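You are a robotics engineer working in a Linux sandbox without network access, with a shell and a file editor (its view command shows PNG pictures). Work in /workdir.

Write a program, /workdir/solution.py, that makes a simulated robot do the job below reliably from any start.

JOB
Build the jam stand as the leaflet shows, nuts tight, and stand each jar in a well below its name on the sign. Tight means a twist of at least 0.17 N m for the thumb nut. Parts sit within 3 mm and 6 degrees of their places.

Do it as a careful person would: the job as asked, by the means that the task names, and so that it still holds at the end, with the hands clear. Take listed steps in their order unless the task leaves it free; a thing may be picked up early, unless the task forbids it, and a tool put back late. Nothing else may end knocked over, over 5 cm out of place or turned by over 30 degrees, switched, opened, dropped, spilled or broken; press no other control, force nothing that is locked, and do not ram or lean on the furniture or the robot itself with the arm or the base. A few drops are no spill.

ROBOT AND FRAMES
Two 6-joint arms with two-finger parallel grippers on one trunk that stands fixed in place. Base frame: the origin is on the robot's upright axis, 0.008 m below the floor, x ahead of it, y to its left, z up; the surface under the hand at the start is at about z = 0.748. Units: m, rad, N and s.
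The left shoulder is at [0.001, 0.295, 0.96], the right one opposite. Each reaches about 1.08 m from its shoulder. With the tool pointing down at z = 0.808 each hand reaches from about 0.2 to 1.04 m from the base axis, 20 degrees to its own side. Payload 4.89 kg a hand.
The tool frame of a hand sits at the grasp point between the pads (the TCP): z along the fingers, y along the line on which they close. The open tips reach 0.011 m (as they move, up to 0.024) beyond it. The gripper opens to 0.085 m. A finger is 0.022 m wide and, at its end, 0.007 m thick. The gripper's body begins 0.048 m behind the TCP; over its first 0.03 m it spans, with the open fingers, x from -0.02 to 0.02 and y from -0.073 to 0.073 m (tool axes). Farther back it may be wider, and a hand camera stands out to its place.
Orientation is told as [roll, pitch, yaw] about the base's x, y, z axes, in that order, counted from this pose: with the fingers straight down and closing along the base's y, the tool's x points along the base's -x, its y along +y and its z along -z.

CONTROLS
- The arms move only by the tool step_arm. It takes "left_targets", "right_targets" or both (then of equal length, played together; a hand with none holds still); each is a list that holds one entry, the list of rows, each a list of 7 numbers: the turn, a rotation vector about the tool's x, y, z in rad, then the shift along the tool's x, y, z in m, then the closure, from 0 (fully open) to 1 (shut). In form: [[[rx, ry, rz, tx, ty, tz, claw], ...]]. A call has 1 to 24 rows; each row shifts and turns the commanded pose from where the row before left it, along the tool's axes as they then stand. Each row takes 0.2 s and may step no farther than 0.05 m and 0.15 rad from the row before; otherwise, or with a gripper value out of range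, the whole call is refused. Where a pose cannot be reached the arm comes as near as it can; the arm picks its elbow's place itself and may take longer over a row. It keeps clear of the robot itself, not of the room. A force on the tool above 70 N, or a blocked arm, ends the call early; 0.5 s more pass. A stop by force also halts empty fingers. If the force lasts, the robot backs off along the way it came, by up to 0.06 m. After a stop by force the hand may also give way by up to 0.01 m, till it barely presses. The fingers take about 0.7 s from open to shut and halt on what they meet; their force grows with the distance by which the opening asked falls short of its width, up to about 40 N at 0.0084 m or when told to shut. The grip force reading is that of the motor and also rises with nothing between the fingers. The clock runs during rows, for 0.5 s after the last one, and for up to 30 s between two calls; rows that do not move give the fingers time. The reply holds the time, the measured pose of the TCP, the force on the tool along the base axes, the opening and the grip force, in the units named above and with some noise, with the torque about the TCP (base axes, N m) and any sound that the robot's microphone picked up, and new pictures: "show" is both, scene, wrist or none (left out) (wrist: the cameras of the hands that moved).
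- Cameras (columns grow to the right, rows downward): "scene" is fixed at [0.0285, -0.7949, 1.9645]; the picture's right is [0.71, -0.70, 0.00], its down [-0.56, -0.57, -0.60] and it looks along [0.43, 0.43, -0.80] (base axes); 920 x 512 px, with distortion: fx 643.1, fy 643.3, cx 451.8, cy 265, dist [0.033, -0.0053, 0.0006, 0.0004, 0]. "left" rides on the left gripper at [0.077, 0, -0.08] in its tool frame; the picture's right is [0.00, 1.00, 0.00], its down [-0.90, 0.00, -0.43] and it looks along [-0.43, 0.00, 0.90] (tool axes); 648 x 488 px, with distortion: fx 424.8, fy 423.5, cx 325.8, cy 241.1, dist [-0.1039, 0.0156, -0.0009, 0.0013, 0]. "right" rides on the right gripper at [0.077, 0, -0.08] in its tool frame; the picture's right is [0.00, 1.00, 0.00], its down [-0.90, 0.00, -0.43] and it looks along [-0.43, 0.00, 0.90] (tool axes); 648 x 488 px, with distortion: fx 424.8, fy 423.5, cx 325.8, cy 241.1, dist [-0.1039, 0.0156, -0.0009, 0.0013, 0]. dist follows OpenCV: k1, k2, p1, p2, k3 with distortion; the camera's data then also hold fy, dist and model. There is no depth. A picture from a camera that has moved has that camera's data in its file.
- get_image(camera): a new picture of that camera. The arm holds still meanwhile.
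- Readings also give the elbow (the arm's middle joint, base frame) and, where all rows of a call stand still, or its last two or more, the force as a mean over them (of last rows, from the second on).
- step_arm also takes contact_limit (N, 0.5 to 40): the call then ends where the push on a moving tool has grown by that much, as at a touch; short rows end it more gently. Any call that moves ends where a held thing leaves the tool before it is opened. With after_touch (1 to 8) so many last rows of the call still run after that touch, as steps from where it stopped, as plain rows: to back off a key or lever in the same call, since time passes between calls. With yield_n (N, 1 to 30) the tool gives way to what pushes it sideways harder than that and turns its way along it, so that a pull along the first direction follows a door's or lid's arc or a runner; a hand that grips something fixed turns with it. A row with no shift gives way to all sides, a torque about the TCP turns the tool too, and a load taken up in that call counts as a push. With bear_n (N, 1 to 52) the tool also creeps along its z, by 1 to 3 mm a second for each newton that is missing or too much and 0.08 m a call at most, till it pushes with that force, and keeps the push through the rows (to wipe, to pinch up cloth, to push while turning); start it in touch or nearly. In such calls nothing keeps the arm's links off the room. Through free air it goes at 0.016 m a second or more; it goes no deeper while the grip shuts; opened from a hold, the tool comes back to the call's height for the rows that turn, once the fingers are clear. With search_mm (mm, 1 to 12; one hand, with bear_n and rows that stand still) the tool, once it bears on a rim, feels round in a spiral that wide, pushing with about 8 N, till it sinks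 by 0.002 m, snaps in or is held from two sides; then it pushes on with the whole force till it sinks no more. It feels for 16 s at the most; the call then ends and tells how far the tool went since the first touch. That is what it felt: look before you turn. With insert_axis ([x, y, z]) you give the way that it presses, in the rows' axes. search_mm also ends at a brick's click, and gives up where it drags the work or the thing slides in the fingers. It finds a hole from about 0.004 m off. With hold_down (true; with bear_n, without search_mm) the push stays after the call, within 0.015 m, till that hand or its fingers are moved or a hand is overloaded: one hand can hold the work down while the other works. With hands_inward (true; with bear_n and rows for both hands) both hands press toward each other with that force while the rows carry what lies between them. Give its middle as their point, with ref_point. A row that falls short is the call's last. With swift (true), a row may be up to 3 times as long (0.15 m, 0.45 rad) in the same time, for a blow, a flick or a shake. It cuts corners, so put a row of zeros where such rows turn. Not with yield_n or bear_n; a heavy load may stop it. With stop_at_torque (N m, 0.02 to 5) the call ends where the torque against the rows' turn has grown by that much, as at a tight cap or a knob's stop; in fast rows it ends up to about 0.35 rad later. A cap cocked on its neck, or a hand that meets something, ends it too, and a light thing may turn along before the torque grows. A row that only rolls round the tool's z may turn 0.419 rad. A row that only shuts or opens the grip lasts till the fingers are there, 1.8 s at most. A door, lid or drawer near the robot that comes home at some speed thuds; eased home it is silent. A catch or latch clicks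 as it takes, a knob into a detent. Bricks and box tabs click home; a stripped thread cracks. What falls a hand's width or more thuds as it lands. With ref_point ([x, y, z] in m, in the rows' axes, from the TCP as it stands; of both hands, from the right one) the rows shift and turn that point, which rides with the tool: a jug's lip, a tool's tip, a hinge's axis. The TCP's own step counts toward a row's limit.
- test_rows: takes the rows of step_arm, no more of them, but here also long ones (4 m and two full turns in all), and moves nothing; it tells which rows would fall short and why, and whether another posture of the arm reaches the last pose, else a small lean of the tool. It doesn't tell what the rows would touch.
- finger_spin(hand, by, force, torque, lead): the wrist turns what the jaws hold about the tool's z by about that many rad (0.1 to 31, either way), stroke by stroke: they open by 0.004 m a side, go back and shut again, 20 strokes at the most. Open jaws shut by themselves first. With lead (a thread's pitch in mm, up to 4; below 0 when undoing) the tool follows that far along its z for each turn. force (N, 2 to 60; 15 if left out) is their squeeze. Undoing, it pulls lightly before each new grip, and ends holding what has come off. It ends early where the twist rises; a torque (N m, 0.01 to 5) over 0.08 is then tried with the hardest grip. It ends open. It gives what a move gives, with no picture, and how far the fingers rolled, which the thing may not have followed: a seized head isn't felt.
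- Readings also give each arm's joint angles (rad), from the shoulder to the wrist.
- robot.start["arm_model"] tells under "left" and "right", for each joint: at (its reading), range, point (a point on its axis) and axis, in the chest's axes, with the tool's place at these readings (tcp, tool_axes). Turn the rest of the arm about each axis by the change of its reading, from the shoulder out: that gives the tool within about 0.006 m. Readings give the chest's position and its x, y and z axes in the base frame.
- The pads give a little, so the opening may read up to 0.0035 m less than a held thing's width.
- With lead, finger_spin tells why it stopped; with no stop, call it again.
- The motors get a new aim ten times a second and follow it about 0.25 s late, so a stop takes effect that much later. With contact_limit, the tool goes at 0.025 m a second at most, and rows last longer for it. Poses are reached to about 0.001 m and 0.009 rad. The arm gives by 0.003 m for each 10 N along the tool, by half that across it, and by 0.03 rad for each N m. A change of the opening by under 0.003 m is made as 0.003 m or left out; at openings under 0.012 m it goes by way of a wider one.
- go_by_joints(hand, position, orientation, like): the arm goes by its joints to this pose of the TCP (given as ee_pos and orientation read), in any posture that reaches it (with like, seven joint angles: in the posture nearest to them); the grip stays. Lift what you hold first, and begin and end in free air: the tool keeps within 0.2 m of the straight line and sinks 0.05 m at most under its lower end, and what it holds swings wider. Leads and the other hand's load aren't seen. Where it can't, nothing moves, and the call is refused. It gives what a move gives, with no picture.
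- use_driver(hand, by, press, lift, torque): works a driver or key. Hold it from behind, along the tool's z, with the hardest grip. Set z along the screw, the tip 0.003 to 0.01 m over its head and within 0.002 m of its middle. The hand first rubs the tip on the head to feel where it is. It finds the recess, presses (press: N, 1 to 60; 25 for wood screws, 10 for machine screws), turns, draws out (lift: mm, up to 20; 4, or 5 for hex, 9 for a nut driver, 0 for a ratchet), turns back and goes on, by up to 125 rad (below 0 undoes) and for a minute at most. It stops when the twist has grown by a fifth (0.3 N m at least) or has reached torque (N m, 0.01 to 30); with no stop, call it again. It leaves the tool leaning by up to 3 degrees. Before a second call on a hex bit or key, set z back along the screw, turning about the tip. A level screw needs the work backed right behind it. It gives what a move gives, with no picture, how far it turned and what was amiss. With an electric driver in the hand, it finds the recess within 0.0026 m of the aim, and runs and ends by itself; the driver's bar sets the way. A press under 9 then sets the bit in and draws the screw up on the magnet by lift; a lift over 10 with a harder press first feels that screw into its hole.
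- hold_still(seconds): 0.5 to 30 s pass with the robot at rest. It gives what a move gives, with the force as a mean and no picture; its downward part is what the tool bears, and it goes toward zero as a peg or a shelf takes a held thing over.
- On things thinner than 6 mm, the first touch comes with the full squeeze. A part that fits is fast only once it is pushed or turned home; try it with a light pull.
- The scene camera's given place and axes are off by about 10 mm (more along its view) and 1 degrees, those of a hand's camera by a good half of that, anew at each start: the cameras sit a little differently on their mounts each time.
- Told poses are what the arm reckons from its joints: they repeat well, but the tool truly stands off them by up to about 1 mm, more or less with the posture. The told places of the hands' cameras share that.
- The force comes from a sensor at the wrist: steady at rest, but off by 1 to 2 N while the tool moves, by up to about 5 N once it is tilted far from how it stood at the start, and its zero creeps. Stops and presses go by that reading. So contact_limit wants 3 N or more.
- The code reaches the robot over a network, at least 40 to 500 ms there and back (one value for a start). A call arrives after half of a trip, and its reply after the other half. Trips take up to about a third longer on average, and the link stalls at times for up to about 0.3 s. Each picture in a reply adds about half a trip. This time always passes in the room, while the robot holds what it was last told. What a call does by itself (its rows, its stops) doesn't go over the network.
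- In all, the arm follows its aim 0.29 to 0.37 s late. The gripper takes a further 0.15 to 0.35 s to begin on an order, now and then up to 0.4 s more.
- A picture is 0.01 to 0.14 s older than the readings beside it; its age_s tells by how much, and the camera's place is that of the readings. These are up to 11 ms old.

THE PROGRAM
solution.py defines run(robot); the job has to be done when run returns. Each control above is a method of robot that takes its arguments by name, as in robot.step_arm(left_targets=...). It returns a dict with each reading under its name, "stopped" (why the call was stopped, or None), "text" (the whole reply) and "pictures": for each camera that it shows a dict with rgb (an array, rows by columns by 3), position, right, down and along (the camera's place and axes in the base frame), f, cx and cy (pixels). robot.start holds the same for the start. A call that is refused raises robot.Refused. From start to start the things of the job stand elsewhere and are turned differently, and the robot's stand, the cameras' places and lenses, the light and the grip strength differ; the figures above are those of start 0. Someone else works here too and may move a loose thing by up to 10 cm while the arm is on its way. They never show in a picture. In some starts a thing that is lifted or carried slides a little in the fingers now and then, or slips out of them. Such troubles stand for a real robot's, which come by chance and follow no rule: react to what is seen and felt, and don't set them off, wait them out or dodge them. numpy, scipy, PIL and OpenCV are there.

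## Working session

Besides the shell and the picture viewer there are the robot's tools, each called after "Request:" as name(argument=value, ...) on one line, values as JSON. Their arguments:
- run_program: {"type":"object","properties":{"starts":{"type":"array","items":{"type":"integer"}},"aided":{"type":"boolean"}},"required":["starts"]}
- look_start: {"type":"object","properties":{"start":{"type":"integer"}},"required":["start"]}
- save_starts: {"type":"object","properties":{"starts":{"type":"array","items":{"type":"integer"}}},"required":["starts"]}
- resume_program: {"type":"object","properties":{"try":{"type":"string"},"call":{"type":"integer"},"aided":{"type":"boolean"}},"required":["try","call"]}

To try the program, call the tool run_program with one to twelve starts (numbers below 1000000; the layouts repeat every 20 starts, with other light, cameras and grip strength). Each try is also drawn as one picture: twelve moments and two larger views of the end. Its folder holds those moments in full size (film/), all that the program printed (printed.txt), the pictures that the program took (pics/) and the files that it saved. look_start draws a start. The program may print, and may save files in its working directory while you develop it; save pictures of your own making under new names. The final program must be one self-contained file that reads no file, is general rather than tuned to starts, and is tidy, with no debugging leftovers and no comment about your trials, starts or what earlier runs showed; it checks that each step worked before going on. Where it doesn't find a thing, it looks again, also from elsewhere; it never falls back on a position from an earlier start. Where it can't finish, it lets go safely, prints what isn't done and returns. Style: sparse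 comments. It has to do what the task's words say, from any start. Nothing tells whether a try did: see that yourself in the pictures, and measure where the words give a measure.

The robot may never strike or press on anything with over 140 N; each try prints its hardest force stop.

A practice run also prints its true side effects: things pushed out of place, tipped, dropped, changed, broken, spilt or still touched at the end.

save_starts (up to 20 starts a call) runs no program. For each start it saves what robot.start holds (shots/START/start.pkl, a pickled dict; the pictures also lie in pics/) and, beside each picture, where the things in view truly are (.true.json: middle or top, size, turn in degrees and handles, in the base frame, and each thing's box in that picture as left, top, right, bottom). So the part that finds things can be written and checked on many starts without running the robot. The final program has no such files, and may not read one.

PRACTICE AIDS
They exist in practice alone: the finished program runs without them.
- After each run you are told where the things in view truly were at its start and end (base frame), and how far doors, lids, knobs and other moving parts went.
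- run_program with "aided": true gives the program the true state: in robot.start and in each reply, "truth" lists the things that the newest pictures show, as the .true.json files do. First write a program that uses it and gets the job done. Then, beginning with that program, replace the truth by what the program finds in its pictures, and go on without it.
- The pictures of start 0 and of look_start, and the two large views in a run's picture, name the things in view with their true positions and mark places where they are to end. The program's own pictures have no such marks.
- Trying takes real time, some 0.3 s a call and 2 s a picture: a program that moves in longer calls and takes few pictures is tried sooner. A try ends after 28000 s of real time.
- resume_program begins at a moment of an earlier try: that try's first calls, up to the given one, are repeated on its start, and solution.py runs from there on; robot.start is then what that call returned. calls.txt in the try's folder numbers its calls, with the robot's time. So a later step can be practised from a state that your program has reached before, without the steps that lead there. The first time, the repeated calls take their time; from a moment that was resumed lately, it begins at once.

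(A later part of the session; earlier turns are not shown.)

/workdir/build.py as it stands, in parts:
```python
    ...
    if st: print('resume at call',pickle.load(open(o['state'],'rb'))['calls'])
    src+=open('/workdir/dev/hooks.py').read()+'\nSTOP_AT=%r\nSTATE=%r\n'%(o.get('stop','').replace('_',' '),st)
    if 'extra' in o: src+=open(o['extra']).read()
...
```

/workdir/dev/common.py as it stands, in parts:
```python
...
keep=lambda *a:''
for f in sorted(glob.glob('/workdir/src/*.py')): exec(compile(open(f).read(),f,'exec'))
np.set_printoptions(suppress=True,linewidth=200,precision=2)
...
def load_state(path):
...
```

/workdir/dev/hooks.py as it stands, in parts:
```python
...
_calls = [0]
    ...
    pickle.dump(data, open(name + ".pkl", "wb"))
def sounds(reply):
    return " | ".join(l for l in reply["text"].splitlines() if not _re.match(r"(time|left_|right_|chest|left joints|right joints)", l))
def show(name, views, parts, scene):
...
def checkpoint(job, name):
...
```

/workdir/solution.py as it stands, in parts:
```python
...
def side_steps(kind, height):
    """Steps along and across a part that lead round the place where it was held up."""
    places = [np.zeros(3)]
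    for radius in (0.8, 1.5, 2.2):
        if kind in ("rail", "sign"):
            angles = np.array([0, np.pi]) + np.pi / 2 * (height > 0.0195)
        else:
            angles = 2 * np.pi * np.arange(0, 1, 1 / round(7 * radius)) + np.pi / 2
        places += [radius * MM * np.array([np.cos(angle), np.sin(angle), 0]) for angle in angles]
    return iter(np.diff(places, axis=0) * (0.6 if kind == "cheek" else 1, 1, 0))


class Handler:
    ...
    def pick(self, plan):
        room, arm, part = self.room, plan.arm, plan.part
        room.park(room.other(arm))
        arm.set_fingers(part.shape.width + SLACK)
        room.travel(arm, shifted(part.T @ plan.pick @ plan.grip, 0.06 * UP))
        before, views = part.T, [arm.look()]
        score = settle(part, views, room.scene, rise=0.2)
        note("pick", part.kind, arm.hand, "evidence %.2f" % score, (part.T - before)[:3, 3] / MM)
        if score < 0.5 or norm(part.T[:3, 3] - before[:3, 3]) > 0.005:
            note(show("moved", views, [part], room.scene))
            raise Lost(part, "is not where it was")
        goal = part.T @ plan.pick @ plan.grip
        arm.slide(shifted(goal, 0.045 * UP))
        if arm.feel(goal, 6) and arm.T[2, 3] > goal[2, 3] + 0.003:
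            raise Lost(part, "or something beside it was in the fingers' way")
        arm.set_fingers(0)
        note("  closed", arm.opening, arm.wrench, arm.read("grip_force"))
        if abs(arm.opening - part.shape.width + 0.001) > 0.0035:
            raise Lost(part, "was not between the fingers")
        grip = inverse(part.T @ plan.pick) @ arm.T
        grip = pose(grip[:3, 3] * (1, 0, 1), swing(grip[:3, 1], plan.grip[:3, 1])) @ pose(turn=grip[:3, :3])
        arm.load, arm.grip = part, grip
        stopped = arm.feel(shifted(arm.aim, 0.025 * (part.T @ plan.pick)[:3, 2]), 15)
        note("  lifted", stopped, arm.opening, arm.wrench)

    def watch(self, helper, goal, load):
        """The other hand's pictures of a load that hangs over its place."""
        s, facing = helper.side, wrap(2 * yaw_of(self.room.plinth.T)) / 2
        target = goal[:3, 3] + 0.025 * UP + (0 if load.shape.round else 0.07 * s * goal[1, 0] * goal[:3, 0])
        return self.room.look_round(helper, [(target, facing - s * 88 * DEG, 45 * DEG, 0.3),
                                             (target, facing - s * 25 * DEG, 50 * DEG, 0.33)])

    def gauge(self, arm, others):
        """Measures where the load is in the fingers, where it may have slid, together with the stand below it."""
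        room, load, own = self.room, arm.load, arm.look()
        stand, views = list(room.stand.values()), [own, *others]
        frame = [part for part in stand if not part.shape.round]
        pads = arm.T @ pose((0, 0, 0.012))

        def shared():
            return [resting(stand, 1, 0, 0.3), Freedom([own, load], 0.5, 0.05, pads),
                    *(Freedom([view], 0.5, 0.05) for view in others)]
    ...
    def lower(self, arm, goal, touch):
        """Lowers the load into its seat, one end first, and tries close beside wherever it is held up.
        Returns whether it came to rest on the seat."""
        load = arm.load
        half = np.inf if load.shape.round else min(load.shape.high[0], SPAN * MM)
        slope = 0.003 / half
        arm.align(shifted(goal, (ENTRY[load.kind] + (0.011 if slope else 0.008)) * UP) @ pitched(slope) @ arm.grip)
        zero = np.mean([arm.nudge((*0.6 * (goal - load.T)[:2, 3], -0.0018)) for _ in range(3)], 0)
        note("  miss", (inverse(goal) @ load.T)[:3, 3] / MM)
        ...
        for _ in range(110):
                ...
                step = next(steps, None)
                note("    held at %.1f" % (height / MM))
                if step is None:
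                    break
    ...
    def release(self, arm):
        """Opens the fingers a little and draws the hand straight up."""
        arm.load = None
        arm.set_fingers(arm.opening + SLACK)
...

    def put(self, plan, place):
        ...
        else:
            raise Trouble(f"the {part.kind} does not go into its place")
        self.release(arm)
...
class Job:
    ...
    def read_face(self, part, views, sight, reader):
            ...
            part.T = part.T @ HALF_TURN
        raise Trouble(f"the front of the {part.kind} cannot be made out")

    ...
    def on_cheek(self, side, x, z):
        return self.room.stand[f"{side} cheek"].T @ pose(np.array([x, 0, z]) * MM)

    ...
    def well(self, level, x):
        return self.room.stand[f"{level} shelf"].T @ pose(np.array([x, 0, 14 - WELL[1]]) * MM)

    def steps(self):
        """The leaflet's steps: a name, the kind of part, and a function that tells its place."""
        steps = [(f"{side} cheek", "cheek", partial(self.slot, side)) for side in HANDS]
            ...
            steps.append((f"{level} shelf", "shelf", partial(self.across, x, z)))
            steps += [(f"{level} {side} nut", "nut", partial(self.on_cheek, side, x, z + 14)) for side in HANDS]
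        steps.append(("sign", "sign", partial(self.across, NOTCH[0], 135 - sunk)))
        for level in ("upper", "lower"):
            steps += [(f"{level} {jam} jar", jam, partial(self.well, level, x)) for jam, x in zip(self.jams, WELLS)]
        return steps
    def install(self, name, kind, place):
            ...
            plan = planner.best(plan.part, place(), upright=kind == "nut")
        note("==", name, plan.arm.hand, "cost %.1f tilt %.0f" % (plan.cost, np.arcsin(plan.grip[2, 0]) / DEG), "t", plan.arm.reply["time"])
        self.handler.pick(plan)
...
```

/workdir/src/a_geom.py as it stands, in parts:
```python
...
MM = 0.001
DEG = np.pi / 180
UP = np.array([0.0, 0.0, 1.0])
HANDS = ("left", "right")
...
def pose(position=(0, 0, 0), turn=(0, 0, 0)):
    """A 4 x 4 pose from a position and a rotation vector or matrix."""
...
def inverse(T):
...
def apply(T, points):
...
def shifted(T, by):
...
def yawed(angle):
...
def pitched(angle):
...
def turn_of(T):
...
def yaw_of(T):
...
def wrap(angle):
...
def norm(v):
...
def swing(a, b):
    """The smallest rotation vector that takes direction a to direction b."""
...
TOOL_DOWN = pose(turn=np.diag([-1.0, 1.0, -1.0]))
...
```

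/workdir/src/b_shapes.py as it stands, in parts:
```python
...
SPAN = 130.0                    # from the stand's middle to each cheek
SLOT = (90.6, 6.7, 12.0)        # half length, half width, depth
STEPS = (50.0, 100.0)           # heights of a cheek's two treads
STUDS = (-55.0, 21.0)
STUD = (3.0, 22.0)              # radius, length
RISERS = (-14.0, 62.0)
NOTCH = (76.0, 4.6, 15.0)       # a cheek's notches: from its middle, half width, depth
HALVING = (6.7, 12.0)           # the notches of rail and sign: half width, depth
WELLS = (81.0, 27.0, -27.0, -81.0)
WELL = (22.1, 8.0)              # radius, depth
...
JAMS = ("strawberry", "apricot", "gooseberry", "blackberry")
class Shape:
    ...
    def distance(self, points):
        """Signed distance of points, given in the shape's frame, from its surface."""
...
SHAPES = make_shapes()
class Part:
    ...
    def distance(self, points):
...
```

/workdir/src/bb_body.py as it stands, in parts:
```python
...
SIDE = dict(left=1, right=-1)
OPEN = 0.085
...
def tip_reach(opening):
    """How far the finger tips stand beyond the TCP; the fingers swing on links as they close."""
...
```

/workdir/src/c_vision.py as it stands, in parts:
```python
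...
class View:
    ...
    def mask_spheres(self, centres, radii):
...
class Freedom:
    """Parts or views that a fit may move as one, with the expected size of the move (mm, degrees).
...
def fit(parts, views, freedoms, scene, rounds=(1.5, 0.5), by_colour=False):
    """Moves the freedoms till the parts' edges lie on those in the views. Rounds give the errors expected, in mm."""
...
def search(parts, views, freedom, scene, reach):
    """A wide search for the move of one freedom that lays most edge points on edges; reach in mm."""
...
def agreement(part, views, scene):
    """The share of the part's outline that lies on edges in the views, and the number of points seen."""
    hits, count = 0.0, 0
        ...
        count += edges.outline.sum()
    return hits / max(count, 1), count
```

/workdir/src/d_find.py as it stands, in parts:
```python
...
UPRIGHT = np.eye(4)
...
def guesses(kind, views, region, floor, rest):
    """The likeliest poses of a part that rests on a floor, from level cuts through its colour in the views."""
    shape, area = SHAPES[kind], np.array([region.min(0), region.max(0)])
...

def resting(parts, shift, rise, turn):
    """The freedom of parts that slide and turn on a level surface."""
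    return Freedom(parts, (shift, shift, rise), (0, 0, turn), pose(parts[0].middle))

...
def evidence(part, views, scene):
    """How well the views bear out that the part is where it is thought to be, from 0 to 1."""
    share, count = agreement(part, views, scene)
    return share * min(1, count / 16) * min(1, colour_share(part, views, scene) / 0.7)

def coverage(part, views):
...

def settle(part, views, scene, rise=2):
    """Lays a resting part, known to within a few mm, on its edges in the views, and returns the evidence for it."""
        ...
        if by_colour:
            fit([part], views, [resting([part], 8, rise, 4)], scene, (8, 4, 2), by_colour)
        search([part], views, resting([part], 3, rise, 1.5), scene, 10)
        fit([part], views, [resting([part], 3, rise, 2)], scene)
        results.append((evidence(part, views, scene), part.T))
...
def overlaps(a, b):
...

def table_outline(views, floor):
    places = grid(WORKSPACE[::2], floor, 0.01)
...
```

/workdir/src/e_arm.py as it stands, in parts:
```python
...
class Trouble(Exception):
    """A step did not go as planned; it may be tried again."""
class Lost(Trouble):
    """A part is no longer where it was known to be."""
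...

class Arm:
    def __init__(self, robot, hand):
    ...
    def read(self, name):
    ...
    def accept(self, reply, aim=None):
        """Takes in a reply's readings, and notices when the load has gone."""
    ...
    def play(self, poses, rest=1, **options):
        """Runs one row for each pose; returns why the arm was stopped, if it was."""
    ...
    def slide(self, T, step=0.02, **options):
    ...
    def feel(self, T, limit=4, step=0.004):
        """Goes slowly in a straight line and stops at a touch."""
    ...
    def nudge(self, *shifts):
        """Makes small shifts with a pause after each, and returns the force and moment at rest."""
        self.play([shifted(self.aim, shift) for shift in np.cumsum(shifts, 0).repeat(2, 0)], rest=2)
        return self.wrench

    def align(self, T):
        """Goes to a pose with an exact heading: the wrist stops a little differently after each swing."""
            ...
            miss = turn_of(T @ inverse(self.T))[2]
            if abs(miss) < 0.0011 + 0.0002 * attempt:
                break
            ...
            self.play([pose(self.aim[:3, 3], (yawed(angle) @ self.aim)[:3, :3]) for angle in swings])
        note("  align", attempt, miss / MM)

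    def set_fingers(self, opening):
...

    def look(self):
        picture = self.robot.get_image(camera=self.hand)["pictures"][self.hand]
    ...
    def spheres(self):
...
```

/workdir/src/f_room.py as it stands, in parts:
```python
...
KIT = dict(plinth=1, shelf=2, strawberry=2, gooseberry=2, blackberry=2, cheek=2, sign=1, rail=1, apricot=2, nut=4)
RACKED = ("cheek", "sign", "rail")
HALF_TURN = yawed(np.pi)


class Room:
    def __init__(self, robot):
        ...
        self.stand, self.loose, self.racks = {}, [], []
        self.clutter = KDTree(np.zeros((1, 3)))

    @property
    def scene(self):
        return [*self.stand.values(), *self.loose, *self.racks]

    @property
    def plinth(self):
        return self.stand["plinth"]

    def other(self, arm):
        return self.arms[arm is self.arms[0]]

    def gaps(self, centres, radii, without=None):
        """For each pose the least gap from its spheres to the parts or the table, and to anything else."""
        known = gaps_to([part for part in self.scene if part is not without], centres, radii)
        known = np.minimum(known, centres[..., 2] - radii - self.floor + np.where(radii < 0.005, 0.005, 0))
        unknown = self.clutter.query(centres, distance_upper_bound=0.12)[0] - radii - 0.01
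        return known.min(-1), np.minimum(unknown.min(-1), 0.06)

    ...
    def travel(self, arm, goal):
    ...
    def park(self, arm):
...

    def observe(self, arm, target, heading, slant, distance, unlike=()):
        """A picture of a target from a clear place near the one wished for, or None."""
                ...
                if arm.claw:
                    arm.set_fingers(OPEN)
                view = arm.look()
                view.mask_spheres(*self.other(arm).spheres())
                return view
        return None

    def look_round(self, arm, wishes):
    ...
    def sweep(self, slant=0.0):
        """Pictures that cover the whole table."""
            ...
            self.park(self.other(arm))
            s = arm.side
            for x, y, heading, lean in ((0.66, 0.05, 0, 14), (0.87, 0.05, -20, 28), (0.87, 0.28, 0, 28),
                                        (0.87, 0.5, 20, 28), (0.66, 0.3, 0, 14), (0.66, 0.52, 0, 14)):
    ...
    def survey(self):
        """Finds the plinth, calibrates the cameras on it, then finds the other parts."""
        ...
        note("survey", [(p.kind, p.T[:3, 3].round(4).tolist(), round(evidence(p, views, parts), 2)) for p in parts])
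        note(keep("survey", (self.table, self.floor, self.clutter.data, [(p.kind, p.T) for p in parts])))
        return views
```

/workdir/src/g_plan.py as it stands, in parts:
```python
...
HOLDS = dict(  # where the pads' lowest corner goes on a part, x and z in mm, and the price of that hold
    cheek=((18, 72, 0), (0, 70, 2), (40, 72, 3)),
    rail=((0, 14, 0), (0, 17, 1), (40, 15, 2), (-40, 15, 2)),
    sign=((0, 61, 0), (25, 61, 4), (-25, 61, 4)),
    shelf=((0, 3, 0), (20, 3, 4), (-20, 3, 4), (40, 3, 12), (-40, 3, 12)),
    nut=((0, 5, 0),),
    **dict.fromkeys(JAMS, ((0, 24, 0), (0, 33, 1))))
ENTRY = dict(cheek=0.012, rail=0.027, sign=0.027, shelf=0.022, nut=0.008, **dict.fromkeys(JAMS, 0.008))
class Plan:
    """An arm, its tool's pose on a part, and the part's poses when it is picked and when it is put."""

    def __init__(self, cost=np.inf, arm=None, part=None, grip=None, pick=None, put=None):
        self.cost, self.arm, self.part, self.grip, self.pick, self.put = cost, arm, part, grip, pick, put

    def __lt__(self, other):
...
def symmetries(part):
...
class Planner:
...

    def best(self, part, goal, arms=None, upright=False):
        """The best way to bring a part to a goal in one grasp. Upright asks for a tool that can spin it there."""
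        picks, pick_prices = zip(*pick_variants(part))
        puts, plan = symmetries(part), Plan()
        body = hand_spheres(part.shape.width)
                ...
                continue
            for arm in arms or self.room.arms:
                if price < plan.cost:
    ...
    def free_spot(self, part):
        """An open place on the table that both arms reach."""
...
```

View /tmp/m.png

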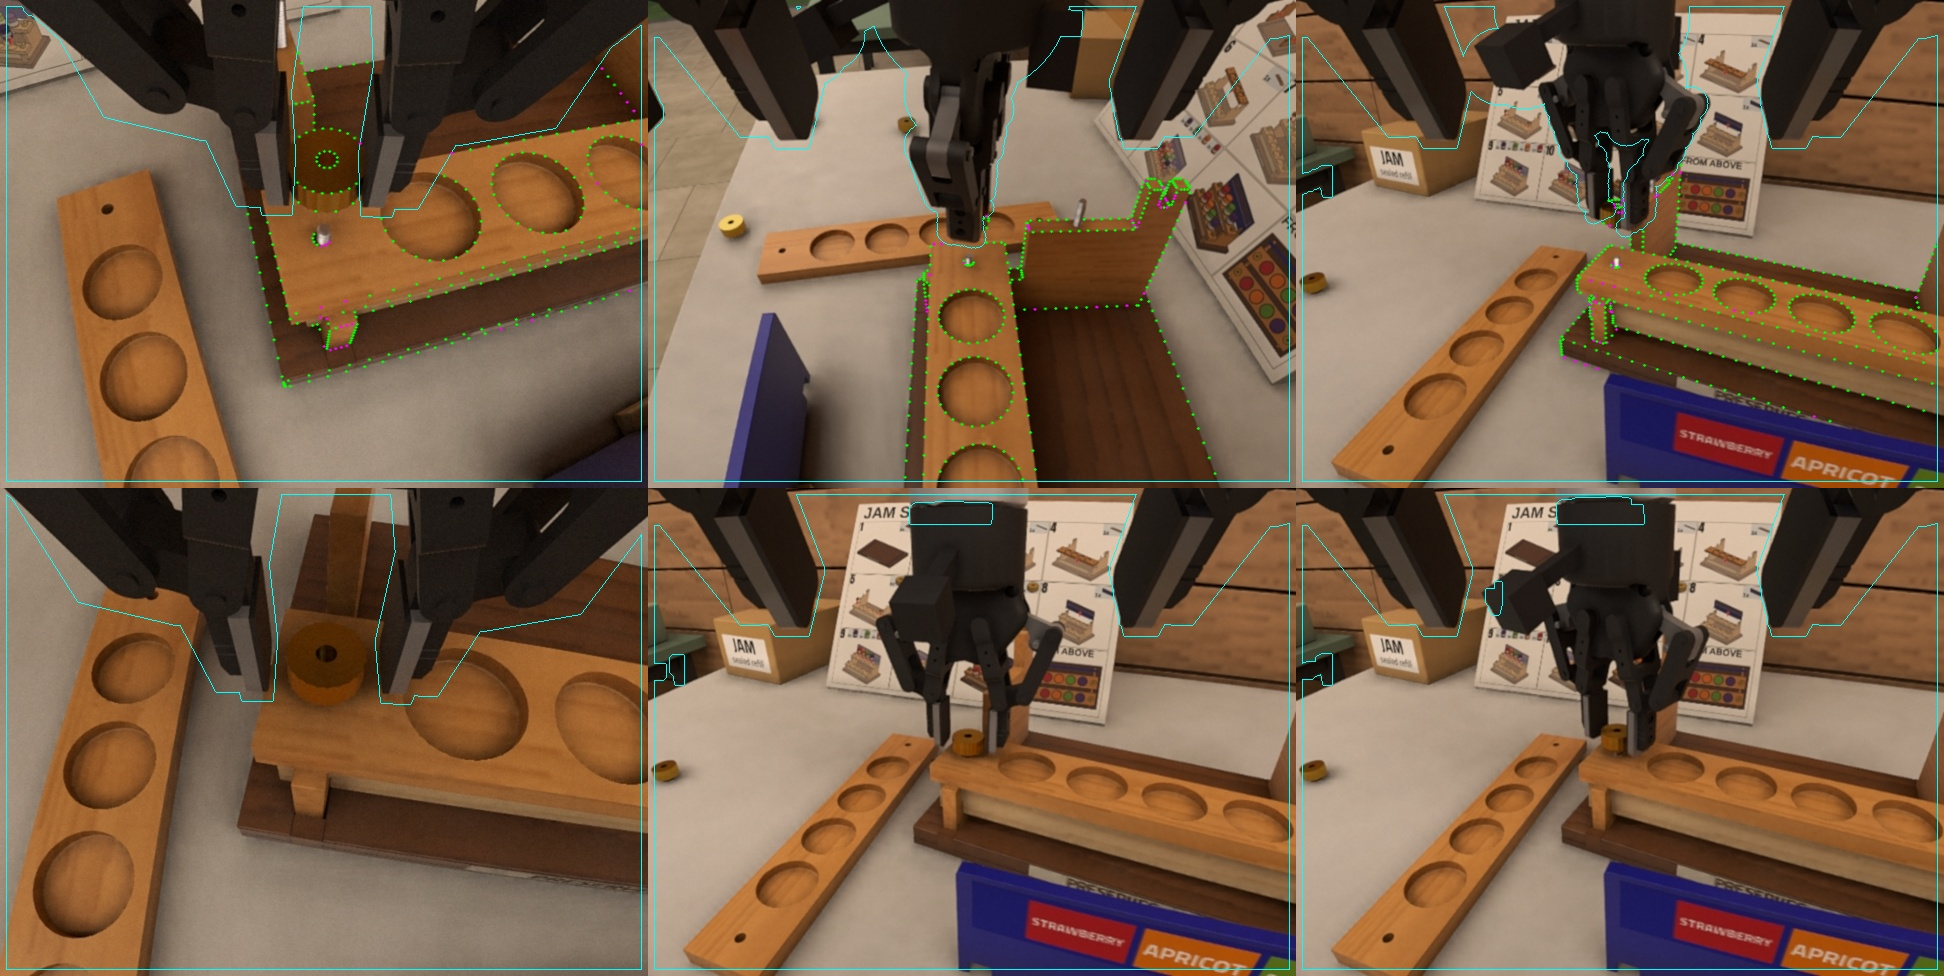

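```bash
cd /workdir && cat > src/h_handle.py <<'E'


# ---------------------------------------------------------------- handling one part

HOVER = 0.028
SLACK = 0.008
TIGHT = 0.3                     # N m, with a margin over the 0.17 asked for
PITCH = 1.0                     # mm


def side_steps(kind, height, rings):
    """Steps along and across a part that lead round the place where it was held up."""
    places = [np.zeros(3)]
    for radius in (0.8, 1.5, 2.2)[:rings + (kind in ("rail", "sign"))]:
        if kind in ("rail", "sign"):
            angles = np.array([0, np.pi]) + np.pi / 2 * (height > 0.0205)
        else:
            angles = 2 * np.pi * np.arange(0, 1, 1 / round(7 * radius)) + np.pi / 2
        places += [radius * MM * np.array([np.cos(angle), np.sin(angle), 0]) for angle in angles] + places[:1]
    return np.diff(places, axis=0) * dict(cheek=(0.6, 1, 0), nut=1.7).get(kind, 1)


class Handler:
    def __init__(self, room):
        self.room = room

    def pick(self, plan):
        room, arm, part = self.room, plan.arm, plan.part
        room.park(room.other(arm))
        arm.set_fingers(part.shape.width + SLACK)
        room.travel(arm, shifted(part.T @ plan.pick @ plan.grip, 0.07 * UP))
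        before, views = part.T, [arm.look()]
        score = settle(part, views, room.scene, rise=0.2)
        note("pick", part.kind, arm.hand, "evidence %.2f" % score, (part.T - before)[:3, 3] / MM)
        if score < 0.5 or norm(part.T[:3, 3] - before[:3, 3]) > 0.007:
            note(show("moved", views, [part], room.scene))
            raise Lost(part, "is not where it was")
        goal = part.T @ plan.pick @ plan.grip
        arm.slide(shifted(goal, 0.05 * UP))
        if arm.feel(goal, 6) and arm.T[2, 3] > goal[2, 3] + 0.003:
            raise Lost(part, "or something beside it was in the fingers' way")
        arm.set_fingers(0)
        note("  closed", arm.opening, arm.wrench, arm.read("grip_force"))
        if abs(arm.opening - part.shape.width + 0.001) > 0.0035:
            raise Lost(part, "was not between the fingers")
        grip = inverse(part.T @ plan.pick) @ arm.T
        grip = pose(grip[:3, 3] * (1, 0, 1), swing(grip[:3, 1], plan.grip[:3, 1])) @ pose(turn=grip[:3, :3])
        arm.load, arm.grip = part, grip
        axis = (part.T @ plan.pick)[:3, 2]
        if arm.feel(shifted(arm.aim, 0.025 * (axis if axis[2] > 0.97 else UP)), 15):
            raise Lost(part, "did not come free")

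    def watch(self, helper, goal, load):
        """The other hand's pictures of a load that hangs over its place."""
        s, facing = helper.side, wrap(2 * yaw_of(self.room.plinth.T)) / 2
        target = goal[:3, 3] + 0.04 * UP + (0 if load.shape.round else 0.07 * s * goal[1, 0] * goal[:3, 0])
        views = self.room.look_round(helper, [(target, facing - s * 88 * DEG, 45 * DEG, 0.3),
                                              (target, facing - s * 25 * DEG, 50 * DEG, 0.33)])
        return views

    def gauge(self, arm, others):
        """Measures where the load is in the fingers, where it may have slid, together with the stand below it."""
        room, load, own = self.room, arm.load, arm.look()
        views, pads = [own, *others], arm.T @ pose((0, 0, 0.012))
        room.follow_stand(views)
        start, results = load.T, []
        for sunk in MM * np.array([0, 0, 6, 12, 18, 24, 30]):
            load.T = shifted(start, -sunk * UP)
            if load.distance(pads[:3, 3]) > 0.014:
                break
            if results:
                search([load], views, Freedom([load], (4, 0, 4), (0, 4, 0), pads), room.scene, 15)
            fit([load], views, [Freedom([load], (2, 0.3, 2), (0.3, 2, 0.3), pads)], room.scene, (2, 1))
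            results.append((agreement(load, views, room.scene), load.T))
            if results[-1][0] > 0.8:
                break
        score, load.T = max(results, key=lambda result: result[0], default=(0, start))
        freedoms = [Freedom([load], (1, 0.3, 1), (0.3, 1, 0.3), pads), Freedom([own, load], 0.5, 0.05, pads),
                    resting(list(room.stand.values()), 1, 0, 0.3)]
        freedoms += [resting([part], 0.4, 0.1, 0.15) for part in room.frame[1:]]
        freedoms += [Freedom([view], 0.5, 0.05) for view in others]
        fit(room.frame + [load], views, freedoms, room.scene, (1.5, 1, 0.4))
        note("  gauge", len(views), "slid", (arm.grip @ inverse(arm.T) @ load.T)[:3, 3] / MM, turn_of(arm.grip @ inverse(arm.T) @ load.T) / DEG,
             "ev", np.array([r[0] for r in results]), "%.2f" % agreement(room.plinth, views, room.scene))
        note(show(load.kind, views, room.frame + [load], room.scene))
        arm.grip = inverse(load.T) @ arm.T

    def line_up(self, arm, T):
        """Brings the load exactly to a pose in free air, and returns the force and moment felt there."""
        arm.align(shifted(T, 0.0054 * UP) @ arm.grip, 0.01 if arm.load.shape.round else 0.0011)
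        return np.mean([arm.nudge((*0.6 * (T - arm.load.T)[:2, 3], -0.0018)) for _ in range(3)], 0)

    def lower(self, arm, goal, effort):
        """Lowers the load into its seat, one end first, and tries close beside wherever it is held up.
        Returns whether it came to rest on the seat."""
        load, down = arm.load, -0.0015 * UP
        half = np.inf if load.shape.round else min(load.shape.high[0], SPAN * MM)
        slope = 0 if load.shape.round else 0.029
        zero = self.line_up(arm, shifted(goal, (ENTRY[load.kind] + 0.003 + 0.12 * slope) * UP) @ pitched(slope))
        held_at, steps, shifts = np.inf, iter(()), [down]
        for _ in range(110):
            force, moment = (arm.nudge(*shifts) - zero).reshape(2, 3)
            height, shifts = load.T[2, 3] - goal[2, 3], [down]
            note("     .", (inverse(goal) @ load.T)[:3, 3] / MM, force @ goal[:3, :3], moment @ goal[:3, :3])
            if slope and height < 0.0062:
                arm.play([arm.aim @ inverse(arm.grip) @ pitched(-slope) @ arm.grip])
                slope = 0
            elif force[2] + abs(moment @ goal[:3, 1]) / half > 0.9 + effort:
                if height < 0.003:
                    return True
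                if height < held_at - 0.003:
                    held_at, steps = height, iter(side_steps(load.kind, height, effort))
                step = next(steps, None)
                note("    held at %.1f" % (height / MM))
                if step is None:
                    break
                lift = (0.0015 + 0.0003 * np.clip(force[2], 0, 8)) * UP
                shifts = [lift, goal[:3, :3] @ step + 0.0005 * UP, -lift - 0.0005 * UP]
            elif height < -0.003:
                break
        return False

    def set_on_stud(self, arm, goal, effort):
        """Feels the stud's tip with the nut's face, then looks for the place where the nut sinks deeper."""
        aside = 0.003 * goal[:3, 1]
        zero = self.line_up(arm, shifted(goal, aside + (ENTRY["nut"] + 0.003) * UP))
        heights = []
        for step in (-aside, *side_steps("nut", 0, effort), None):
            if not any((arm.nudge(-0.0013 * UP) - zero)[2] > 2.5 for _ in range(9)):
                return False
            heights.append(arm.load.T[2, 3] - goal[2, 3])
            note("    held at %.1f" % (heights[-1] / MM))
            if heights[-1] < max(heights) - 0.0013:
                return True
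            if step is not None:
                arm.nudge((0.003 + (arm.T - arm.aim)[2, 3]) * UP, step)
        return False

    def screw(self, arm, goal):
        """Spins the nut down till it is tight. A nut that will not go down is taken off again."""
        room, nut = self.room, arm.load
        arm.load, height = None, 0.006
        for _ in range(6):
            stopped = arm.accept(arm.robot.finger_spin(hand=arm.hand, by=31, force=15, torque=TIGHT, lead=PITCH))
            note("  spin", (inverse(goal) @ arm.T)[:3, 3] / MM, sounds(arm.reply))
            views, results = [arm.look()], []
            for guess in (0, 0.003, 0.006):
                nut.T = shifted(goal, guess * UP)
                fit([nut], views, [resting([nut], 0.7, 1.5, 0)], room.scene, (1.5, 0.7, 0.3))
                results.append((agreement(nut, views, room.scene), nut.T))
            score, nut.T = max(results, key=lambda result: result[0])
            height = nut.T[2, 3] - goal[2, 3]
            note("  nut at", (inverse(goal) @ nut.T)[:3, 3] / MM, "ev %.2f" % score)
            note(show("spin", views, [nut], room.scene))
            if score < 0.4:
                raise Lost(nut, "came off its stud")
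            if stopped and "twist" in stopped:
                if height < 0.0025 and "torque asked" in stopped:
                    return True
                if height >= 0.0025:
                    break
            arm.slide(pose(nut.T[:3, 3] + (0.0055 + tip_reach(nut.shape.width)) * UP)
                      @ yawed(yaw_of(arm.T @ TOOL_DOWN)) @ TOOL_DOWN)
        for _ in range(4):
            arm.accept(arm.robot.finger_spin(hand=arm.hand, by=-31, force=30, torque=2 * TIGHT, lead=-PITCH))
            if arm.opening < nut.shape.width + 0.002:
                arm.load, arm.claw = nut, 1.0
                return False
        raise Stuck("a nut is stuck on its stud")

    def release(self, arm):
        """Opens the fingers a little and draws the hand straight up."""
        if arm.load:
            arm.load = None
            arm.set_fingers(arm.opening + SLACK)
        arm.slide(shifted(arm.aim, 0.07 * UP), 0.01)

    def put(self, plan):
        room, arm, part, place = self.room, plan.arm, plan.part, plan.place
        helper, hover = room.other(arm), (ENTRY[part.kind] + HOVER) * UP
        room.park(helper)
        room.travel(arm, shifted(place() @ plan.put @ arm.grip, hover))
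        for effort in (1, 2, 3):
            others = self.watch(helper, place(), part)
            self.gauge(arm, others)
            goal = place() @ plan.put
            if norm((part.T - goal)[:2, 3]) > 0.012:
                room.park(helper)
                room.travel(arm, shifted(goal @ arm.grip, hover))
                continue
            if part.kind == "nut":
                if self.set_on_stud(arm, goal, effort) and self.screw(arm, goal):
                    break
            elif self.lower(arm, goal, effort):
                break
            arm.feel(shifted(arm.aim, hover - (part.T - goal)[2, 3] * UP), 12)
        else:
            raise Trouble(f"the {part.kind} does not go into its place")
        self.release(arm)
        views = [arm.look()] + ([room.look(helper)] if others else [])
        if not room.seated(part, goal @ inverse(plan.put), views):
            raise Lost(part, "is not in its place")

    def set_down(self, arm, spot):
        """Stands the load on the table."""
        part = arm.load
        self.room.park(self.room.other(arm))
        self.room.travel(arm, shifted(spot @ arm.grip, 0.035 * UP))
        arm.feel(shifted(arm.aim, -0.042 * UP), 4, 0.002)
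        self.release(arm)
        part.T = spot
E
cat > src/j_job.py <<'E'


# ---------------------------------------------------------------- the job

class Job:
    def __init__(self, robot):
        self.robot, self.room = robot, Room(robot)
        self.planner, self.handler = Planner(self.room), Handler(self.room)
        self.jams, self.plan = JAMS, None

    def read_face(self, part, sight, reader):
        """Reads the marked face of a part and turns the part's frame to suit.
        Sight is the heading, in that frame, along which the face is seen."""
        room, views = self.room, []
        if np.cos(yaw_of(part.T) + sight) < 0:
            part.T = part.T @ HALF_TURN
        arm = room.nearer_arm(part.middle)
        for _ in range(2):
            target = apply(part.T, part.shape.middle - yawed(sight)[:3, 0] * part.shape.high)
            for aside, slant in ((0, 35), (0, 22), (40, 40), (-40, 40)):
                heading = wrap(yaw_of(part.T) + sight + aside * DEG)
                views += room.look_round(arm, [(target, heading, slant * DEG, 0.33)])
                reading = reader(part, views, room.scene)
                if reading:
                    return reading
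            part.T = part.T @ HALF_TURN
        raise Trouble(f"the front of the {part.kind} cannot be made out")

    def prepare(self):
        room = self.room
        room.survey()
        self.read_face(room.plinth, 0, shows_label)
        for kind in KIT:
            room.find_missing(kind)
        for part in room.loose:
            if part.kind == "sign":
                self.jams = self.read_face(part, -np.pi / 2, read_sign)
            if part.kind in ("sign", "cheek") and part.T[2, 3] > room.floor + 0.0025:
                offset = (0, 0.02 * (part.kind == "sign"), -0.005)
                room.racks.append(Part(part.kind + " rack", part.T @ pose(offset)))

    def slot(self, side):
        plinth = self.room.plinth.T
        return plinth @ pose(np.array([0, SIDE[side] * np.sign(plinth[1, 1]) * SPAN, 20 - SLOT[2]]) * MM)

    def on_cheek(self, side, x, z):
        return self.room.stand[f"{side} cheek"].T @ pose(np.array([x, 0, z]) * MM)

    def across(self, x, z):
        a, b = (self.on_cheek(side, x, z)[:3, 3] for side in HANDS)
        along = (a - b) * np.sign(self.room.plinth.T[1, 1])
        return pose((a + b) / 2) @ yawed(np.arctan2(along[1], along[0]))

    def well(self, level, jam):
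        x = WELLS[self.jams.index(jam)]
        return self.room.stand[f"{level} shelf"].T @ pose(np.array([x, 0, 14 - WELL[1]]) * MM)

    def steps(self):
        """The leaflet's steps: a name, the kind of part, and a function that tells its place."""
        steps = [(f"{side} cheek", "cheek", partial(self.slot, side)) for side in HANDS]
        sunk = NOTCH[2] + HALVING[1]
        steps.append(("rail", "rail", partial(self.across, -NOTCH[0], STEPS[0] - sunk)))
        for level, x, z in zip(("lower", "upper"), STUDS, STEPS):
            steps.append((f"{level} shelf", "shelf", partial(self.across, x, z)))
            steps += [(f"{level} {side} nut", "nut", partial(self.on_cheek, side, x, z + 14)) for side in HANDS]
        steps.append(("sign", "sign", partial(self.across, NOTCH[0], 135 - sunk)))
        for level in ("upper", "lower"):
            steps += [(f"{level} {jam} jar", jam, partial(self.well, level, jam)) for jam in JAMS]
        return steps

    def choose(self, kind, place):
        """A plan that takes a part of the kind to its place or, failing that, to where it can be grasped anew."""
        room, planner = self.room, self.planner
        parts = [part for part in room.loose if part.kind == kind]
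        if not parts:
            raise Trouble(f"no {kind} is to be seen")
        plan = min(planner.best(part, place, upright=kind == "nut") for part in parts)
        if plan.cost > 40:
            for part in parts:
                if kind == "cheek" and "left cheek" not in room.stand:
                    halt = partial(self.slot, "right")
                else:
                    halt = planner.free_spot(part).copy
                first = planner.best(part, halt)
                origin, part.T = part.T, halt()
                first.cost += 25 + planner.best(part, place, upright=kind == "nut").cost
                plan, part.T = min(plan, first), origin
        if plan.cost == np.inf:
            raise Lost(parts[0], "cannot be grasped where it lies")
        note("==", kind, plan.arm.hand, "cost %.1f tilt %.0f" % (plan.cost, np.arcsin(plan.grip[2, 0]) / DEG), plan.grip[:3, 3] / MM, "relay" * (plan.place is not place), "t", plan.arm.reply["time"])
        return plan

    def install(self, name, kind, place):
        room, handler = self.room, self.handler
        for _ in range(3):
            if not any(arm.load for arm in room.arms):
                self.plan = self.choose(kind, place)
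                handler.pick(self.plan)
            plan = self.plan
            if plan.place()[2, 3] < room.floor + 0.003:
                handler.set_down(plan.arm, plan.place() @ plan.put)
                continue
            handler.put(plan)
            if plan.place is place:
                room.loose.remove(plan.part)
                room.stand[name] = plan.part
                return

    def retrieve(self, part, name, place):
        """Looks for a lost part: in its place, round where it was last, then all over the table."""
        room, near = self.room, part.middle
        for arm in room.arms:
            arm.load = None
            if norm(arm.T[:3, 3] - near) < 0.2:
                arm.set_fingers(max(arm.opening, part.shape.width) + SLACK * (arm.claw == 1))
                self.handler.release(arm)
        arm = room.nearer_arm(near)
        target = np.r_[near[:2], room.floor + 0.03]
        views = room.look_round(arm, [(target, -arm.side * heading * DEG, slant * DEG, 0.44)
                                      for heading, slant in ((20, 10), (85, 35), (-15, 40))])
        note(keep("lost_%d" % _calls[0], (part.kind, part.T, views, [(p.kind, p.T) for p in room.scene if p is not part], room.floor, room.table)))
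        if views and norm((near - place()[:3, 3])[:2]) < 0.03 and part.kind != "nut":
            if room.seated(part, place(), views):
                room.stand[name] = part
                return
        if views:
            region = near[:2] + 0.22 * np.array([(-1, -1), (1, -1), (1, 1), (-1, 1)])
            room.loose += find_fallen(part.kind, views, room.scene, region, room.floors)

    def complete(self, name, kind, place):
        """Carries out one step, and tries again where it goes wrong."""
        room, lost = self.room, None
        for attempt in range(7):
            try:
                if lost:
                    part, lost = lost, None
                    room.loose.remove(part)
                    self.retrieve(part, name, place)
                if attempt:
                    room.find_missing(kind)
                if name not in room.stand:
                    self.install(name, kind, place)
            except (Trouble, self.robot.Refused) as trouble:
                print(f"{name}: {trouble}")
                note("!!", name, trouble)
                lost = getattr(trouble, "part", None)
            if name in room.stand:
                return
        raise Stuck(f"the {name} could not be fitted")

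    def withdraw(self):
        """Sets down whatever is still held and takes both hands clear."""
        room = self.room
        for arm in sorted(room.arms, key=lambda arm: arm.load is None):
            try:
                if arm.load:
                    self.handler.set_down(arm, self.planner.free_spot(arm.load))
                room.park(arm)
            except (Trouble, self.robot.Refused) as trouble:
                print(trouble)


def run(robot):
    job = Job(robot)
    try:
        job.prepare()
        for step in job.steps():
            note(checkpoint(job, step[0]))
            job.complete(*step)
    except (Stuck, Trouble, robot.Refused) as trouble:
        print(f"Stopped: {trouble}")
    job.withdraw()
    undone = [name for name, _, _ in job.steps() if name not in job.room.stand]
    print("Not done: " + ", ".join(undone) if undone else "The stand is built and stocked.")
E
python - <<'E'
def sub(f,*pairs):
    s=open('/workdir/src/'+f).read()
    for a,b in pairs:
        assert a in s,(f,a); s=s.replace(a,b)
    open('/workdir/src/'+f,'w').write(s)
sub('e_arm.py',("class Arm:",'class Stuck(Exception):\n    """The job cannot go on."""\n\n\nclass Arm:'),
 ("def align(self, T):","def align(self, T, tolerance):"),("0.0011 + 0.0002","tolerance + 0.0002"),('        note("  align", attempt, miss / MM)\n',''),
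 ("repeat(2, 0)], rest=2)","repeat(2, 0)], rest=3)"),
 ("    def look(self):",'''    def spin(self, by, torque):
        """Turns a nut, stroke by stroke; returns why that ended early, if it did."""
        reply = self.robot.finger_spin(hand=self.hand, by=by, force=15, torque=torque, lead=PITCH if by > 0 else -PITCH)
        stopped = self.accept(reply)
        self.claw = float(np.clip(1 - self.opening / OPEN, 0, 1))
        return stopped or ""

    def look(self):'''))
sub('h_handle.py',("arm.accept(arm.robot.finger_spin(hand=arm.hand, by=31, force=15, torque=TIGHT, lead=PITCH))","arm.spin(31, TIGHT)"),
 ("arm.accept(arm.robot.finger_spin(hand=arm.hand, by=-31, force=30, torque=2 * TIGHT, lead=-PITCH))","arm.spin(-31, 2 * TIGHT)"),
 ("PITCH = 1.0                     # mm\n",""),('if stopped and "twist"','if "twist"'),("arm.load, height = None, 0.006","arm.load = None"))
sub('b_shapes.py',("RISERS =","PITCH = 1.0\nRISERS ="))
sub('c_vision.py',("in the views, and the number of points seen.","in the views."),("return hits / max(count, 1), count","return hits / max(count, 16)"))
sub('d_find.py',('''    share, count = agreement(part, views, scene)
    return share * min(1, count / 16) * min''','''    return agreement(part, views, scene) * min'''),
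("def resting(parts, shift, rise, turn):","def resting(parts, shift, rise, turn, tilt=0):"),("(0, 0, turn), pose","(tilt, tilt, turn), pose"),
("def settle(part, views, scene, rise=2):","def settle(part, views, scene, rise=2, tilt=0):"),
("resting([part], 8, rise, 4)","resting([part], 8, rise, 4, tilt)"),("resting([part], 3, rise, 1.5)","resting([part], 3, min(rise, 3), 1.5, tilt / 3)"),("resting([part], 3, rise, 2)","resting([part], 3, rise, 2, tilt)"),
("def table_outline(",'''def rests(kind):
    """The ways in which a part can lie on a level surface."""
    shape, turns = SHAPES[kind], dict(cheek=(90, -90), sign=(90,)).get(kind, (90, 180))
    poses = [pose(turn=(angle * DEG, 0, 0)) @ pose(-shape.middle) for angle in turns]
    return [UPRIGHT] + [shifted(T, -apply(T, shape.rims[:, :3])[:, 2].min() * UP) for T in poses]


def find_fallen(kind, views, scene, region, floors):
    """A part that is not yet in the scene and may lie any way up, or askew on another; a list of one or none."""
    results = []
    for floor in floors:
        for rest in rests(kind):
            fresh = (part for part in itertools.islice(guesses(kind, views, region, floor, rest), 12)
                     if not any(overlaps(part, other) for other in scene if "rack" not in other.kind))
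            for part in itertools.islice(fresh, 3):
                score = settle(part, views, scene)
                if score < 0.75:
                    score = settle(part, views, scene, rise=8, tilt=6) - 0.05
                note('  fallen', kind, part.middle, part.T[:3, 2], round(score, 2))
                if not any(overlaps(part, other) for other in scene if "rack" not in other.kind):
                    results.append((score * min(1, coverage(part, views) / 0.7) + 0.05 * (rest is UPRIGHT), part))
        if any(score > 0.75 for score, _ in results):
            break
    return [part for score, part in sorted(results, key=lambda result: -result[0])[:1] if score > 0.5]


def table_outline('''))
sub('f_room.py',("    def other(self, arm):",'''    @property
    def frame(self):
        return [part for part in self.stand.values() if not part.shape.round]

    @property
    def floors(self):
        """The heights of the surfaces that a fallen part may lie on."""
        boards = [part for part in self.stand.values() if part.kind in ("plinth", "shelf")]
        return [self.floor] + [part.T[2, 3] + part.shape.high[2] for part in boards]

    def nearer_arm(self, point):
        """The arm on the point's side; the other one is taken out of its way."""
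        arm = self.arms[int(point[1] < 0)]
        self.park(self.other(arm))
        return arm

    def other(self, arm):'''),
('''                view = arm.look()
                view.mask_spheres(*self.other(arm).spheres())
                return view
''','''                return self.look(arm)
'''),
("    def observe(self",'''    def look(self, arm):
        view = arm.look()
        view.mask_spheres(*self.other(arm).spheres())
        return view

    def observe(self'''),
("            s = arm.side\n            for x, y,","            arm.set_fingers(OPEN)\n            s = arm.side\n            for x, y,"),
('''        note(keep("survey", (self.table, self.floor, self.clutter.data, [(p.kind, p.T) for p in parts])))
        return views
''','''
    def find_missing(self, kind):
        """Searches the whole table again, from other angles, if a part of the kind is not accounted for."""
        def missing():
            return KIT[kind] - sum(part.kind == kind for part in self.scene)

        if missing():
            self.sweeps += 1
            views = self.sweep((0, -12, 12)[self.sweeps % 3] * DEG)
            for _ in range(missing()):
                self.loose += find_fallen(kind, views, self.scene, self.table, self.floors)

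    def follow_stand(self, views):
        """Lays the stand, as far as it is built, on the views; finds it anew if it has been moved."""
        stand = list(self.stand.values())
        base, poses = self.plinth.T, [part.T for part in stand]
        region = base[:2, 3] + 0.13 * SQUARE
        others = (part.T for part in itertools.islice(guesses("plinth", views, region, self.floor, UPRIGHT), 3))
        for T in itertools.chain([base], others):
            for part, old in zip(stand, poses):
                part.T = (T if T[:3, 0] @ base[:3, 0] > 0 else T @ HALF_TURN) @ inverse(base) @ old
            if T is not base:
                fit(self.frame, views, [resting(stand, 12, 0, 5)], self.scene, (12, 6, 3), by_colour=True)
            search(self.frame, views, resting(stand, 2, 0, 0.7), self.scene, 10)
            fit(self.frame, views, [resting(stand, 1, 0, 0.3)], self.scene)
            note("  stand", (self.plinth.T - base)[:2, 3] / MM, np.array([agreement(part, views, self.scene) for part in self.frame]))
            if np.mean(sorted(agreement(part, views, self.scene) for part in self.frame)[-3:]) > 0.5:
                return
        for part, old in zip(stand, poses):
            part.T = old
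        raise Trouble("the stand is not where it was")

    def seated(self, part, place, views):
        """Whether the views show the part in its place on the stand."""
        part.T = place
        stand, scene = [*self.stand.values(), part], [*self.scene, part]
        freedoms = [resting([part], 0.4, 0.2, 0.15), resting(stand, 1, 0, 0.3)]
        fit(self.frame + [part], views, freedoms + [Freedom([view], 0.5, 0.05) for view in views], scene, (2, 1, 0.4))
        note("  placed", (inverse(place) @ part.T)[:3, 3] / MM, "ev %.2f %.2f" % (agreement(part, views, scene), evidence(part, views, scene)))
        note(show("placed", views, self.frame + [part], scene))
        return agreement(part, views, scene) > 0.55
'''),
("HALF_TURN = yawed(np.pi)\n","HALF_TURN = yawed(np.pi)\nSQUARE = np.array([(-1, -1), (1, -1), (1, 1), (-1, 1)])\n"),
("self.clutter = KDTree(np.zeros((1, 3)))","self.clutter, self.sweeps = KDTree(np.zeros((1, 3))), 0"))
sub('j_job.py',("0.22 * np.array([(-1, -1), (1, -1), (1, 1), (-1, 1)])","0.22 * SQUARE"),("(part.kind, part.T, views, [","(part.kind, part.T, pack(views), ["))
sub('g_plan.py',("cheek=((18, 72, 0), (0, 70, 2), (40, 72, 3))","cheek=((18, 64, 0), (18, 72, 2), (0, 64, 3), (40, 72, 5))"),
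("sign=((0, 61, 0), (25, 61, 4), (-25, 61, 4))","sign=((0, 49, 0), (0, 61, 3), (25, 55, 5), (-25, 55, 5))"),
("shelf=((0, 3, 0), (20, 3, 4), (-20, 3, 4), (40, 3, 12), (-40, 3, 12))","shelf=((0, 2, 0), (20, 2, 4), (-20, 2, 4), (40, 2, 12), (-40, 2, 12))"),
("nut=((0, 5, 0),)","nut=((0, 3, 0),)"),("((0, 24, 0), (0, 33, 1))","((0, 14, 0), (0, 23, 2), (0, 32, 6))"),
('''"""An arm, its tool's pose on a part, and the part's poses when it is picked and when it is put."""

    def __init__(self, cost=np.inf, arm=None, part=None, grip=None, pick=None, put=None):
        self.cost, self.arm, self.part, self.grip, self.pick, self.put = cost, arm, part, grip, pick, put''',
'''"""An arm, its tool's pose on a part, where the part goes, and how it is turned when picked and when put."""

    def __init__(self, cost=np.inf, arm=None, part=None, grip=None, place=None, pick=None, put=None):
        self.cost, self.arm, self.part, self.grip = cost, arm, part, grip
        self.place, self.pick, self.put = place, pick, put'''),
("def best(self, part, goal, arms=None, upright=False):","def best(self, part, place, upright=False):"),("to a goal in one","to a place in one"),
("puts, plan = symmetries(part), Plan()","goal, puts, plan = place(), symmetries(part), Plan()"),("in arms or self.room.arms","in self.room.arms"),("arm, part, grip,\n","arm, part, grip, place,\n"))
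s=open('/workdir/dev/hooks.py').read()
s=s.replace("def sounds(",'''def pack(views):
    return [dict(vars(v), smooth=None, tints={}, camera=vars(v.camera)) for v in views]
def sounds(''')
open('/workdir/dev/hooks.py','w').write(s)
E
cat > /tmp/x.py <<'E'

_screw=Handler.screw
def _scr(self,arm,goal):
    ok=_screw(self,arm,goal)
    if ok:
        z=arm.nudge(0*UP); arm.set_fingers(0); T0=arm.T; out=[]
        for i in range(8):
            arm.play([arm.aim@yawed(0.011)],rest=4); out.append((turn_of(inverse(T0)@arm.T)[2]*1000,(arm.wrench-z)[5]))
            if abs(out[-1][1])>0.45: break
        note("  proof",np.array(out).T.round(2).tolist(),sounds(arm.reply))
        arm.set_fingers(0.034)
    return ok
Handler.screw=_scr
E
python build.py state=runs/012_start13/state_lower_left_nut.pkl extra=/tmp/x.py
cat > dev/lg.sh <<'E'
grep -v "  find\|survey\|     \.\|closed\|lifted\|^--\|  sign\|  label\|fallen$2" $1/log.txt | tr -s ' ' | cut -c1-170 | awk '/held at/{printf "%s ",$3; next}{print}'
E
cat > /tmp/t.py <<'E'
exec(open('/workdir/dev/common.py').read())
note=print
job=load_state('runs/012_start13/state_lower_left_nut.pkl'); r=job.room
for name,kind,place in job.steps()[4:]:
    t=time.time(); plan=job.choose(kind,place); plan.part.T=place(); r.loose.remove(plan.part); r.stand[name]=plan.part
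E
python /tmp/t.py
```

```text
resume at call 213
1765 lines
== nut left cost 10.5 tilt 0 [ 0.    0.   26.93]  t 459.9
== nut left cost 10.3 tilt 0 [ 0.    0.   26.93]  t 459.9
== shelf left cost 0.5 tilt 0 [ 0.    0.   21.11]  t 459.9
== nut left cost 9.5 tilt 0 [ 0.    0.   26.93]  t 459.9
== nut left cost 9.5 tilt 0 [ 0.    0.   26.93]  t 459.9
== sign left cost 0.7 tilt 0 [ 0.    0.   73.39]  t 459.9
== strawberry right cost 1.3 tilt -8 [-1.55  0.   37.45]  t 409.1
== apricot right cost 2.5 tilt -24 [-4.53  0.   38.7 ]  t 409.1
== gooseberry right cost 2.6 tilt -24 [-4.53  0.   38.7 ]  t 409.1
== blackberry right cost 2.6 tilt -24 [-4.53  0.   38.7 ]  t 409.1
== strawberry right cost 1.3 tilt -8 [-1.55  0.   37.45]  t 409.1
== apricot right cost 1.7 tilt -16 [-3.07  0.   38.31]  t 409.1
== gooseberry left cost 1.7 tilt -16 [-3.07  0.   38.31]  t 459.9
== blackberry right cost 2.0 tilt -16 [-3.07  0.   38.31]  t 409.1
```

Request:
resume_program(try="012_start13", call=213)

```text
start 13: the program ran to its end; ended at 2336 s after 561 calls; force stops 0; side effects: none; picture: runs/014_start13/film.png
truly, at the start (base frame, m): stand plinth middle [0.701, -0.023, 0.756], turned -91.0 degrees; stepped cheek middle [0.706, -0.299, 0.818], turned -77.0 degrees; stepped cheek middle [0.694, -0.246, 0.818], turned -77.0 degrees; cross rail middle [0.489, -0.09, 0.764], turned -86.0 degrees; jam sign middle [0.529, -0.087, 0.793], turned -86.0 degrees; jar shelf middle [0.599, 0.203, 0.753], turned 6.0 degrees; jar shelf middle [0.608, 0.295, 0.753], turned 0.0 degrees; gooseberry jar middle [0.448, -0.277, 0.77], turned -96.0 degrees; apricot jar middle [0.439, -0.191, 0.77], turned 173.0 degrees; strawberry jar middle [0.508, -0.368, 0.77],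 turned 87.0 degrees; blackberry jar middle [0.612, -0.41, 0.77], turned -8.0 degrees; blackberry jar middle [0.589, -0.523, 0.77], turned -169.0 degrees; strawberry jar middle [0.719, -0.512, 0.77], turned 84.0 degrees; apricot jar middle [0.686, -0.373, 0.77], turned -1.0 degrees; gooseberry jar middle [0.852, -0.384, 0.77], turned -30.0 degrees; thumb nut middle [0.634, 0.436, 0.754], turned 96.0 degrees
truly, at the end (base frame, m): stand plinth middle [0.701, -0.023, 0.756], turned -91.0 degrees; stepped cheek middle [0.698, -0.154, 0.821], turned -92.0 degrees; stepped cheek middle [0.704, 0.107, 0.821], turned -92.0 degrees; cross rail middle [0.625, -0.021, 0.79], turned -91.0 degrees; jam sign middle [0.776, -0.026, 0.904], turned -91.0 degrees; jar shelf middle [0.722, -0.023, 0.861], turned -92.0 degrees; jar shelf middle [0.646, -0.021, 0.811], turned -91.0 degrees; gooseberry jar middle [0.644, -0.049, 0.834], turned -98.0 degrees; apricot jar middle [0.722, 0.003, 0.884], turned -142.0 degrees; strawberry jar middle [0.724, 0.058, 0.884], turned 145.0 degrees; blackberry jar middle [0.719, -0.104, 0.884], turned 65.0 degrees; blackberry jar middle [0.643, -0.103, 0.834], turned -79.0 degrees; strawberry jar middle [0.647, 0.06, 0.834], turned 143.0 degrees; apricot jar middle [0.646, 0.005, 0.834], turned 72.0 degrees; gooseberry jar middle [0.721, -0.051, 0.884], turned 28.0 degrees; thumb nut middle [0.719, -0.154, 0.876], turned 27.0 degrees
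The stand is built and stocked.
```

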